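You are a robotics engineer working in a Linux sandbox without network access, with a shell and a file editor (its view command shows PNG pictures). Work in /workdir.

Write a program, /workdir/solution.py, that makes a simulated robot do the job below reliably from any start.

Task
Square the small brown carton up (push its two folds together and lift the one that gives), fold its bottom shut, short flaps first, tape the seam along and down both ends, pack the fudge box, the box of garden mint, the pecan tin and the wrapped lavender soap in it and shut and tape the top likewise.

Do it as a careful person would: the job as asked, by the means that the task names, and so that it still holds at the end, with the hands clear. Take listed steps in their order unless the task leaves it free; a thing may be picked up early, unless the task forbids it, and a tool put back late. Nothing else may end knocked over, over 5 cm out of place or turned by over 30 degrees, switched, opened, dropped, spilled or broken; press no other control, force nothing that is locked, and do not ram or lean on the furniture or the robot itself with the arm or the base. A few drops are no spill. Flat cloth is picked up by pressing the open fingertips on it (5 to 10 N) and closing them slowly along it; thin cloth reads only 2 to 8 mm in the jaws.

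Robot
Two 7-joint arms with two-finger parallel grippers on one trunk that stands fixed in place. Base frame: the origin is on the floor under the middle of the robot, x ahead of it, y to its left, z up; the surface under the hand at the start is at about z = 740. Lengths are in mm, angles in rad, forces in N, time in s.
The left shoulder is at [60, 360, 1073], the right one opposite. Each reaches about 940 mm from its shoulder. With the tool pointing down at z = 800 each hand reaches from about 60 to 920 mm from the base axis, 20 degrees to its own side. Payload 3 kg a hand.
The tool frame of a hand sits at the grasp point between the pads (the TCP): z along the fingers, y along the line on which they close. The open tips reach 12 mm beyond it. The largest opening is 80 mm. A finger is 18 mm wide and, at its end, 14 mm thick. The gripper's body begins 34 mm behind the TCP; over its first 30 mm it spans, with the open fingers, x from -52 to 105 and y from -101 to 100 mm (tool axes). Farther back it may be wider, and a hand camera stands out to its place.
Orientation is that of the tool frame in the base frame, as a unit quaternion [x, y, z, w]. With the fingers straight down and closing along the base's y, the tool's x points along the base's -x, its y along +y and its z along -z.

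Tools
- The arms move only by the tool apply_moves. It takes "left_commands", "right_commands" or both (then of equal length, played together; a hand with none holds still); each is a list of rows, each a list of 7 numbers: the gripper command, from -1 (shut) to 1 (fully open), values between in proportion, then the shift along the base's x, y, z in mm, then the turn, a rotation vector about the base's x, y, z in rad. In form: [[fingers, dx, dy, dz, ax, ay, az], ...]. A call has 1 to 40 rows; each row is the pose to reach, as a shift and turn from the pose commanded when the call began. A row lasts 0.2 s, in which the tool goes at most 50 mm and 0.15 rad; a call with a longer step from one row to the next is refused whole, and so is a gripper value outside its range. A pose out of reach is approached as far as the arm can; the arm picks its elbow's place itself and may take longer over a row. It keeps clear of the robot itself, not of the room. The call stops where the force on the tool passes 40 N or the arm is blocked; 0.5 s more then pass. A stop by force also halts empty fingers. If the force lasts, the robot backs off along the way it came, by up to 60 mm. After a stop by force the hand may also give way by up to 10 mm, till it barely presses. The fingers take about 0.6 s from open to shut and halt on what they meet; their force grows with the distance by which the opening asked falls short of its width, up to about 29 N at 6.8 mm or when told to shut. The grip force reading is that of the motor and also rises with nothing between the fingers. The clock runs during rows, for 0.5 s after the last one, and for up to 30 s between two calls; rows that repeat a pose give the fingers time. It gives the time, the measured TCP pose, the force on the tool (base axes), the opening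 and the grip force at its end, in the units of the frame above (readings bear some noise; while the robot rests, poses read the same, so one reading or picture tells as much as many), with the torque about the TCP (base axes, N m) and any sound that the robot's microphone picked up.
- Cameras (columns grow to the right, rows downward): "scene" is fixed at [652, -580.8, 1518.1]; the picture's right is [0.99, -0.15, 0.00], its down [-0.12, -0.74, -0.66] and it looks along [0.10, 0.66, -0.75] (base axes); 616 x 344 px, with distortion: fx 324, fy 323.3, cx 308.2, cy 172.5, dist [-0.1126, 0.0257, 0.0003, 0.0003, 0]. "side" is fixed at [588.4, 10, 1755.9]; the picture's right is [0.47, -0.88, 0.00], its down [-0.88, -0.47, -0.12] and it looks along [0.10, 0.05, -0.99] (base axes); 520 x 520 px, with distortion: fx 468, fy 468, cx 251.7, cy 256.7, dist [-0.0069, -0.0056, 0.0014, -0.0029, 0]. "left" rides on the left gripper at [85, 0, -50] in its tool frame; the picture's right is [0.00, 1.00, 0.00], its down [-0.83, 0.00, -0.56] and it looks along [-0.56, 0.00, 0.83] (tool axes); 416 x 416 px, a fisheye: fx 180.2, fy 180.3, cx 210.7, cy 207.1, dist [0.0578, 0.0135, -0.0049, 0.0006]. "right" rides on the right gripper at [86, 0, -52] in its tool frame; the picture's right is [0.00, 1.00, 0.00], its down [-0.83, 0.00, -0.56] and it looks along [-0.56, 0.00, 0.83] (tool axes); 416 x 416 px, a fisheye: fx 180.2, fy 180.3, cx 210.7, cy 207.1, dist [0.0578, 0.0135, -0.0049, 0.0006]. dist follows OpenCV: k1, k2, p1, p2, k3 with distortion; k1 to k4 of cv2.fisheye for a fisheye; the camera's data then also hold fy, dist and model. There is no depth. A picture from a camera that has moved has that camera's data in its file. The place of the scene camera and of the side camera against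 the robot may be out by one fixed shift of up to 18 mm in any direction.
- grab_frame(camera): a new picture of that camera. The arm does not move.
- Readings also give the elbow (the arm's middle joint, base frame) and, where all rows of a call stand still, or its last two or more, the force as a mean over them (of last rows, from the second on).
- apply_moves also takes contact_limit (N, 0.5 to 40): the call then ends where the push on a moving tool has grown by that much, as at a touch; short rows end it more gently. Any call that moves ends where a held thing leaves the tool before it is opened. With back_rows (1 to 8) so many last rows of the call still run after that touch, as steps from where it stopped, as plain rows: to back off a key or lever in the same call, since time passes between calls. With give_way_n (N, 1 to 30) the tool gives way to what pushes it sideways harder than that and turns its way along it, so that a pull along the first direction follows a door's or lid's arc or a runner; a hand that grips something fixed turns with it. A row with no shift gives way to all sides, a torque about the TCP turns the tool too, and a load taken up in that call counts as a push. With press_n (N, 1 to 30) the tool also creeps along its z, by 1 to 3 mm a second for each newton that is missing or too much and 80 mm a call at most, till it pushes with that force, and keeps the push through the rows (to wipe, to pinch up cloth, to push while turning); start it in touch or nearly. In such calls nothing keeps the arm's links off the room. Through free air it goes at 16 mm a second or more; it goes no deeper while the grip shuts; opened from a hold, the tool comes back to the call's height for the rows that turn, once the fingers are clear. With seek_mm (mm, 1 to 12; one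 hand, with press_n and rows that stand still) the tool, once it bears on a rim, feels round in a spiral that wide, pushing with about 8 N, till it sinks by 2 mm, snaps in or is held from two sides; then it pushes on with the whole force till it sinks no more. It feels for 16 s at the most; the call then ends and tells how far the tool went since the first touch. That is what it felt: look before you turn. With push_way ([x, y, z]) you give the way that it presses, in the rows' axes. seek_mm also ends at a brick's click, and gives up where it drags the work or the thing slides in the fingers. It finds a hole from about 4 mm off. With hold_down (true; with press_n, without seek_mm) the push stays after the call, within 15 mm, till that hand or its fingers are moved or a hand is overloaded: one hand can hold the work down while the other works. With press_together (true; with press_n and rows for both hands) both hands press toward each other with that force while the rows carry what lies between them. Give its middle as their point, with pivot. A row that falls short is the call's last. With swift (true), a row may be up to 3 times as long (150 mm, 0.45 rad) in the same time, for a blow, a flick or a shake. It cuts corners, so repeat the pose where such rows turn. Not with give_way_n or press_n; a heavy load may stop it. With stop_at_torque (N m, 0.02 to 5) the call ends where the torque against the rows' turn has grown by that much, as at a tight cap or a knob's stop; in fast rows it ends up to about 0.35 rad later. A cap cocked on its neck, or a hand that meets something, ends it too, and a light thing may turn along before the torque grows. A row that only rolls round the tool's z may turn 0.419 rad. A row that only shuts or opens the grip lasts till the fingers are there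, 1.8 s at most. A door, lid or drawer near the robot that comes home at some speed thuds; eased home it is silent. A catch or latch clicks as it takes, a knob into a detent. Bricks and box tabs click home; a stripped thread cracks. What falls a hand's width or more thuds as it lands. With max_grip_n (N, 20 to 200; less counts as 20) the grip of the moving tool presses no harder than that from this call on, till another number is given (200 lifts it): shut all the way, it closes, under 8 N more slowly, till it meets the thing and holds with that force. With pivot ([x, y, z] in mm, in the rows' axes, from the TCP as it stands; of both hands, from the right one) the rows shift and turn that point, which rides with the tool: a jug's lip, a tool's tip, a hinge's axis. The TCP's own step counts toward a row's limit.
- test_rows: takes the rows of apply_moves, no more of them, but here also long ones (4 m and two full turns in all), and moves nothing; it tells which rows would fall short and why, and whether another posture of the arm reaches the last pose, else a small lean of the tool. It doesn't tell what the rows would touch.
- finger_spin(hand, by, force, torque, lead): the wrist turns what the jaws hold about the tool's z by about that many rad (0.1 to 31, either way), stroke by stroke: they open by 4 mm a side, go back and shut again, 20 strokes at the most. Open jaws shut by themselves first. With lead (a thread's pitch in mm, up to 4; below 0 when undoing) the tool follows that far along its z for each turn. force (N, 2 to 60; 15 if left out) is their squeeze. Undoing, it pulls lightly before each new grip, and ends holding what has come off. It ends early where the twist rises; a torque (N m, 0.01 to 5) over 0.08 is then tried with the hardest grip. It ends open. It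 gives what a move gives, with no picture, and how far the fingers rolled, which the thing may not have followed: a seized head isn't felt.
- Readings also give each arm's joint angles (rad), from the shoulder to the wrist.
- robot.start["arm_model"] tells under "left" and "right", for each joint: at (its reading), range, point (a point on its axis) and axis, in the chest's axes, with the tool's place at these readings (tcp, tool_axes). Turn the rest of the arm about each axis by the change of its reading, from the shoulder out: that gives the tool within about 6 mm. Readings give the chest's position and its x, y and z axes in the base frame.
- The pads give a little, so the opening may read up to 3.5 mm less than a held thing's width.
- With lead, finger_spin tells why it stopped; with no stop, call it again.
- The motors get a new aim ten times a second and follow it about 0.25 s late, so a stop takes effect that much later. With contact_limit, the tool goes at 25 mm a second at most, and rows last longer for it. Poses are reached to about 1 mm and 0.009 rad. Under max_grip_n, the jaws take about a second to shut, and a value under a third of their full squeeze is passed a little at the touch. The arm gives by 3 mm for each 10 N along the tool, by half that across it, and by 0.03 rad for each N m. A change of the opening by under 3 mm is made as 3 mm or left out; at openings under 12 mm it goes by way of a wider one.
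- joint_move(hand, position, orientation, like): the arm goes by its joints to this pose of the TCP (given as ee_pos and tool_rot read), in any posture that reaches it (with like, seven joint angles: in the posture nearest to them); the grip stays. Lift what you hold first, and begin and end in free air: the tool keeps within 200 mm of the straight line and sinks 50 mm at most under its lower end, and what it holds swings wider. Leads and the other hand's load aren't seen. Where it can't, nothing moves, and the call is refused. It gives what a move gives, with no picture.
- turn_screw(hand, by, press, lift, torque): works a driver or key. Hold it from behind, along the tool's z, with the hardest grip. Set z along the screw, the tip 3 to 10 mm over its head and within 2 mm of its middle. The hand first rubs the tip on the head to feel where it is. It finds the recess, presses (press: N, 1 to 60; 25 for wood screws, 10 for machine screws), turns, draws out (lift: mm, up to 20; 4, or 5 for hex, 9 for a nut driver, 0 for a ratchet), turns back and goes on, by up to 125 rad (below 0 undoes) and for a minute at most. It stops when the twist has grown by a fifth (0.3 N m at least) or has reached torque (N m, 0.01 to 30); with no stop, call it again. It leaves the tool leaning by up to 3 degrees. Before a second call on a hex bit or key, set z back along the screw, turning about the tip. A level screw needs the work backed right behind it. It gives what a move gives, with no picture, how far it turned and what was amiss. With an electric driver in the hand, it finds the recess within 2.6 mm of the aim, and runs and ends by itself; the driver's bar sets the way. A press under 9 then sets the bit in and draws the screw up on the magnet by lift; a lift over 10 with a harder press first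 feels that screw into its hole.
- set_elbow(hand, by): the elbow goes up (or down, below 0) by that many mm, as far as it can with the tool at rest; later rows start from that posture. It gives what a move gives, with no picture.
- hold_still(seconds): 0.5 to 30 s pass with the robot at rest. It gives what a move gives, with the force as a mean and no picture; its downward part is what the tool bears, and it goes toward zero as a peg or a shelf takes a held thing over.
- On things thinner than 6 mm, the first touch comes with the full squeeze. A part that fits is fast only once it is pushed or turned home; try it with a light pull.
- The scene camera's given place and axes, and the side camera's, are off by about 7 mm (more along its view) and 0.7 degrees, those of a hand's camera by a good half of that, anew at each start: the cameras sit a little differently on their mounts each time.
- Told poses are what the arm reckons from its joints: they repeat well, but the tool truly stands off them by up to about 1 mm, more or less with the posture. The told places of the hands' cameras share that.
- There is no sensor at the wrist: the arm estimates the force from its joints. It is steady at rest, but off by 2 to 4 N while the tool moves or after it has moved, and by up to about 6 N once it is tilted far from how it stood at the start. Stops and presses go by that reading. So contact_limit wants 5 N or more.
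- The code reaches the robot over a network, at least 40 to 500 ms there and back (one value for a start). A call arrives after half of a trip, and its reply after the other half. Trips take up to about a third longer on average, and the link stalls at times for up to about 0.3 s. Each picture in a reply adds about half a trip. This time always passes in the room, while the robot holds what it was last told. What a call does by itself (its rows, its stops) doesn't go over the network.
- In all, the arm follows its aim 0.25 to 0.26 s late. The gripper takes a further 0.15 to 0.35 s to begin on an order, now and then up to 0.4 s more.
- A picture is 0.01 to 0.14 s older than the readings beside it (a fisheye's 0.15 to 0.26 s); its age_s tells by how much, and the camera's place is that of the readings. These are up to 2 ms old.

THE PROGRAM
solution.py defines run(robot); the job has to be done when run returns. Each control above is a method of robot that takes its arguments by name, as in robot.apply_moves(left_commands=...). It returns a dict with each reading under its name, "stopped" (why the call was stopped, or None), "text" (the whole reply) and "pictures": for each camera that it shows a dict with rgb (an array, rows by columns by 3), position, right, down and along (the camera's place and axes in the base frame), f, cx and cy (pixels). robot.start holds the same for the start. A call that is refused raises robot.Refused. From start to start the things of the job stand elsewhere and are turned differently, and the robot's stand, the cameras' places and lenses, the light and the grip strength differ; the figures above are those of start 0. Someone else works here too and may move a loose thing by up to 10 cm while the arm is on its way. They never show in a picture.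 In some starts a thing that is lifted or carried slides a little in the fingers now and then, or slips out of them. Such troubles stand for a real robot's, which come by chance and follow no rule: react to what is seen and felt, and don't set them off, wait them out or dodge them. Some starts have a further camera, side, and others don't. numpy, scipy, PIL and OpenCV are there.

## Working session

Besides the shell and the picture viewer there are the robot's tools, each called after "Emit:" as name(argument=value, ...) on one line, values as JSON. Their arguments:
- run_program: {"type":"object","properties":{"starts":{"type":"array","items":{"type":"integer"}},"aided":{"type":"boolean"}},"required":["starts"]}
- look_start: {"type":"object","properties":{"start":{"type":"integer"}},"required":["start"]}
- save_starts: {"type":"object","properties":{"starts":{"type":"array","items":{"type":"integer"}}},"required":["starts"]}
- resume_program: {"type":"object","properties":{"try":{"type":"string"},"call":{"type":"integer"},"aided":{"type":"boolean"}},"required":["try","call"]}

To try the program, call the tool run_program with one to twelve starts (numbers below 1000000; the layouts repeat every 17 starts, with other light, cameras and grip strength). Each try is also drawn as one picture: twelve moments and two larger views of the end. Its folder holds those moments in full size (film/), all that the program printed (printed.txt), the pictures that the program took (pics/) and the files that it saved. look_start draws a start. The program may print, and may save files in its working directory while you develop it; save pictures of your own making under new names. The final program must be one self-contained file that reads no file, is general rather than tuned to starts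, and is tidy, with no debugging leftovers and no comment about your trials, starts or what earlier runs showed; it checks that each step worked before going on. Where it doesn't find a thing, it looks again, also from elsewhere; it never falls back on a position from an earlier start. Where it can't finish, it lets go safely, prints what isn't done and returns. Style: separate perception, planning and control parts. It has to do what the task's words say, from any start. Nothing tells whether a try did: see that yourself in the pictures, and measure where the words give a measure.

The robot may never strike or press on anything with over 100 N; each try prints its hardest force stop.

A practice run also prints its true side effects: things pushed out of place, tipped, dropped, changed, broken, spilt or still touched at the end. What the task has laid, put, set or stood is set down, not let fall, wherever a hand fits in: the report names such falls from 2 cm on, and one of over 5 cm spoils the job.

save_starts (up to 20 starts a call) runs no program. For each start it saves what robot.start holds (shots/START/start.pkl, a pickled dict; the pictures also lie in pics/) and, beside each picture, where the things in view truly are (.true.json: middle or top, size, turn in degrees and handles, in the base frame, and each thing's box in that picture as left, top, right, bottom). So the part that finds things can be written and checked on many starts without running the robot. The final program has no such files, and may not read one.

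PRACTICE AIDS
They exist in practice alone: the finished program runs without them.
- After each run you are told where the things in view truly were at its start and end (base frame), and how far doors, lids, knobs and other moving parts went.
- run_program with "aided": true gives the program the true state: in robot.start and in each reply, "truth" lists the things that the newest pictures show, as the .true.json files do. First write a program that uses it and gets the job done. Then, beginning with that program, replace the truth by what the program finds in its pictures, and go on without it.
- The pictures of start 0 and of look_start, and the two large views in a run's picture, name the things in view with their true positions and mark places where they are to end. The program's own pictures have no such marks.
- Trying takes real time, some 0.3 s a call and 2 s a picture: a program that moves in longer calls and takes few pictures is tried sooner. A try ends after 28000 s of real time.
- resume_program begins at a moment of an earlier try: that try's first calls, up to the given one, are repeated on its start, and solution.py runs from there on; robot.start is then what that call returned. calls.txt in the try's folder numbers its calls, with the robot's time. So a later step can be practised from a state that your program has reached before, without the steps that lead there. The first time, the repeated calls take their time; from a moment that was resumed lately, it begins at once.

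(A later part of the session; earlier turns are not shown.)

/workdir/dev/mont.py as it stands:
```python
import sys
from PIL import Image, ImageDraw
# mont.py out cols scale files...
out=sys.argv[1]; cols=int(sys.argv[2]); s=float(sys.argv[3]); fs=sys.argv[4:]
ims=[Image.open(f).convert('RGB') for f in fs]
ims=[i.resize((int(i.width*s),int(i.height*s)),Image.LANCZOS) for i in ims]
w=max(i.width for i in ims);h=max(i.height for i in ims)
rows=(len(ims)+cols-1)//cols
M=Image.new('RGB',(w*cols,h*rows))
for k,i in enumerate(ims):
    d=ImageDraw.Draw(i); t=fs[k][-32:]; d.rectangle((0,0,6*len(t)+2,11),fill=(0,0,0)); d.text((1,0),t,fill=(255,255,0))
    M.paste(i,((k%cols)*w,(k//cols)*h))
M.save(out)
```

View /workdir/runs/054_start8/film.png

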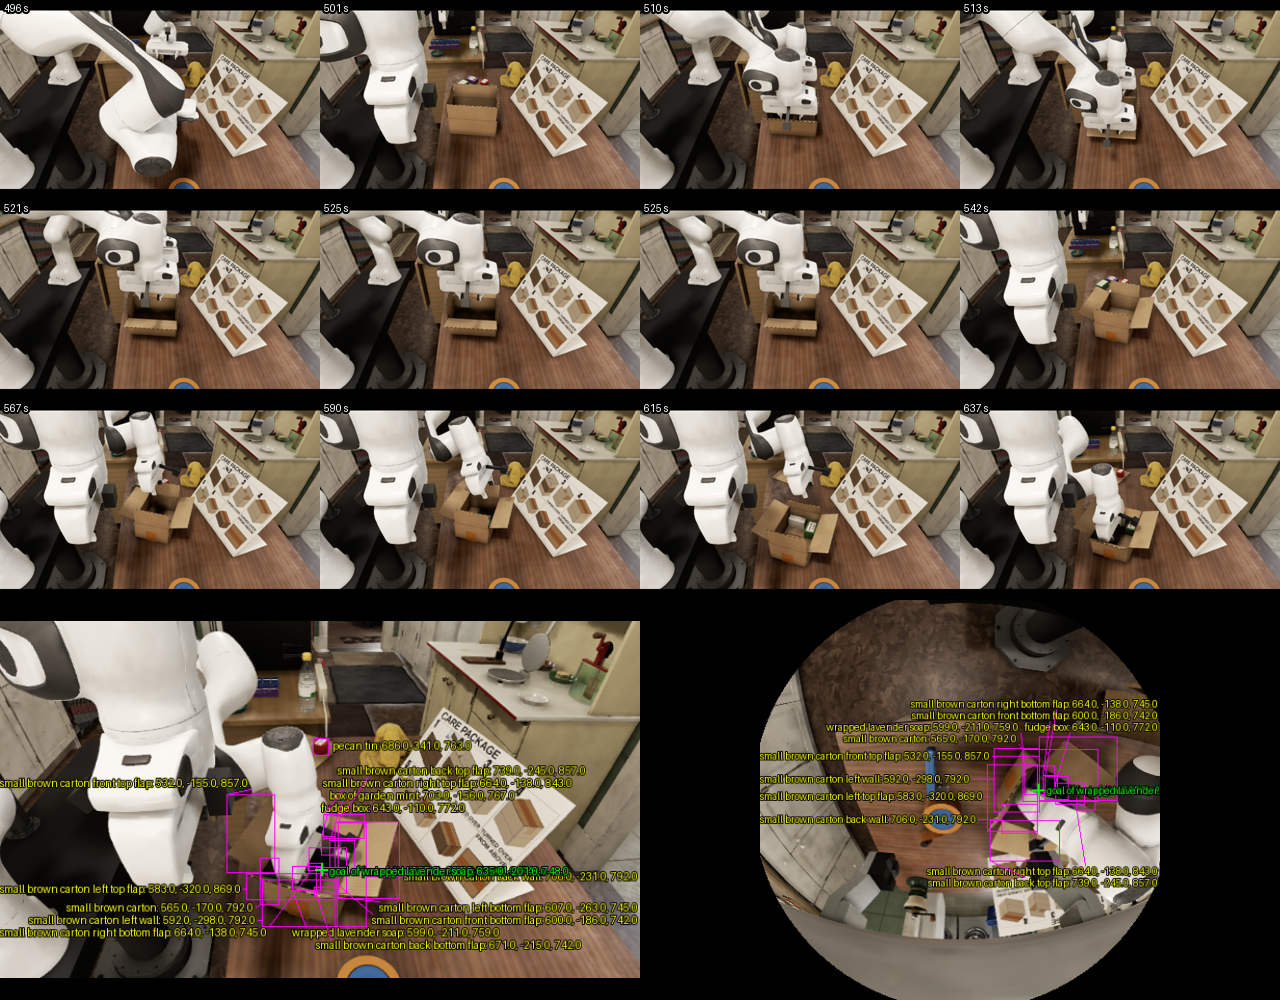

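```bash
cd /workdir; tail -62 runs/054_start8/calls.txt | head -48 | tr '\n' ';'
```

```text
283 547.8 s apply_moves;284 549.0 s apply_moves;285 550.6 s apply_moves;286 551.8 s apply_moves;287 553.5 s apply_moves;288 553.7 s grab_frame;289 556.5 s apply_moves;290 558.5 s apply_moves;291 562.0 s apply_moves;292 562.1 s grab_frame;293 563.3 s apply_moves;294 564.5 s apply_moves;295 566.4 s apply_moves;296 566.5 s grab_frame;297 566.6 s grab_frame;298 566.8 s grab_frame;299 569.3 s apply_moves;300 570.5 s apply_moves;301 571.7 s apply_moves;302 573.1 s apply_moves;303 574.2 s apply_moves;304 575.8 s apply_moves;305 576.0 s grab_frame;306 579.2 s apply_moves;307 582.0 s apply_moves;308 585.4 s apply_moves;309 585.5 s grab_frame;310 586.6 s apply_moves;311 587.8 s apply_moves;312 589.8 s apply_moves;313 589.9 s grab_frame;314 590.1 s grab_frame;315 590.3 s grab_frame;316 592.7 s apply_moves;317 593.9 s apply_moves;318 595.1 s apply_moves;319 600.8 s apply_moves;320 602.5 s apply_moves;321 603.7 s apply_moves;322 603.8 s grab_frame;323 606.2 s apply_moves;324 608.3 s apply_moves;325 610.2 s apply_moves;326 610.2 s grab_frame;327 611.8 s apply_moves;328 613.2 s apply_moves;329 614.8 s apply_moves;330 614.9 s grab_frame;
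```

```bash
cd /workdir; R=runs/054_start8/pics; ls $R | grep png | tail -16 | tr '\n' ' '; set -- $(ls $R/*.png | tail -9); python3 dev/mont.py v/1.png 3 1.1 $1 $2 $3 $4 $5 $6 $7 $8
```

```text
340_left.png 344_left.png 345_scene.png 346_side.png 353_left.png 357_left.png 361_left.png 362_scene.png 363_side.png 370_left.png 374_left.png 378_left.png 379_scene.png 380_side.png 387_left.png 391_left.png 
```

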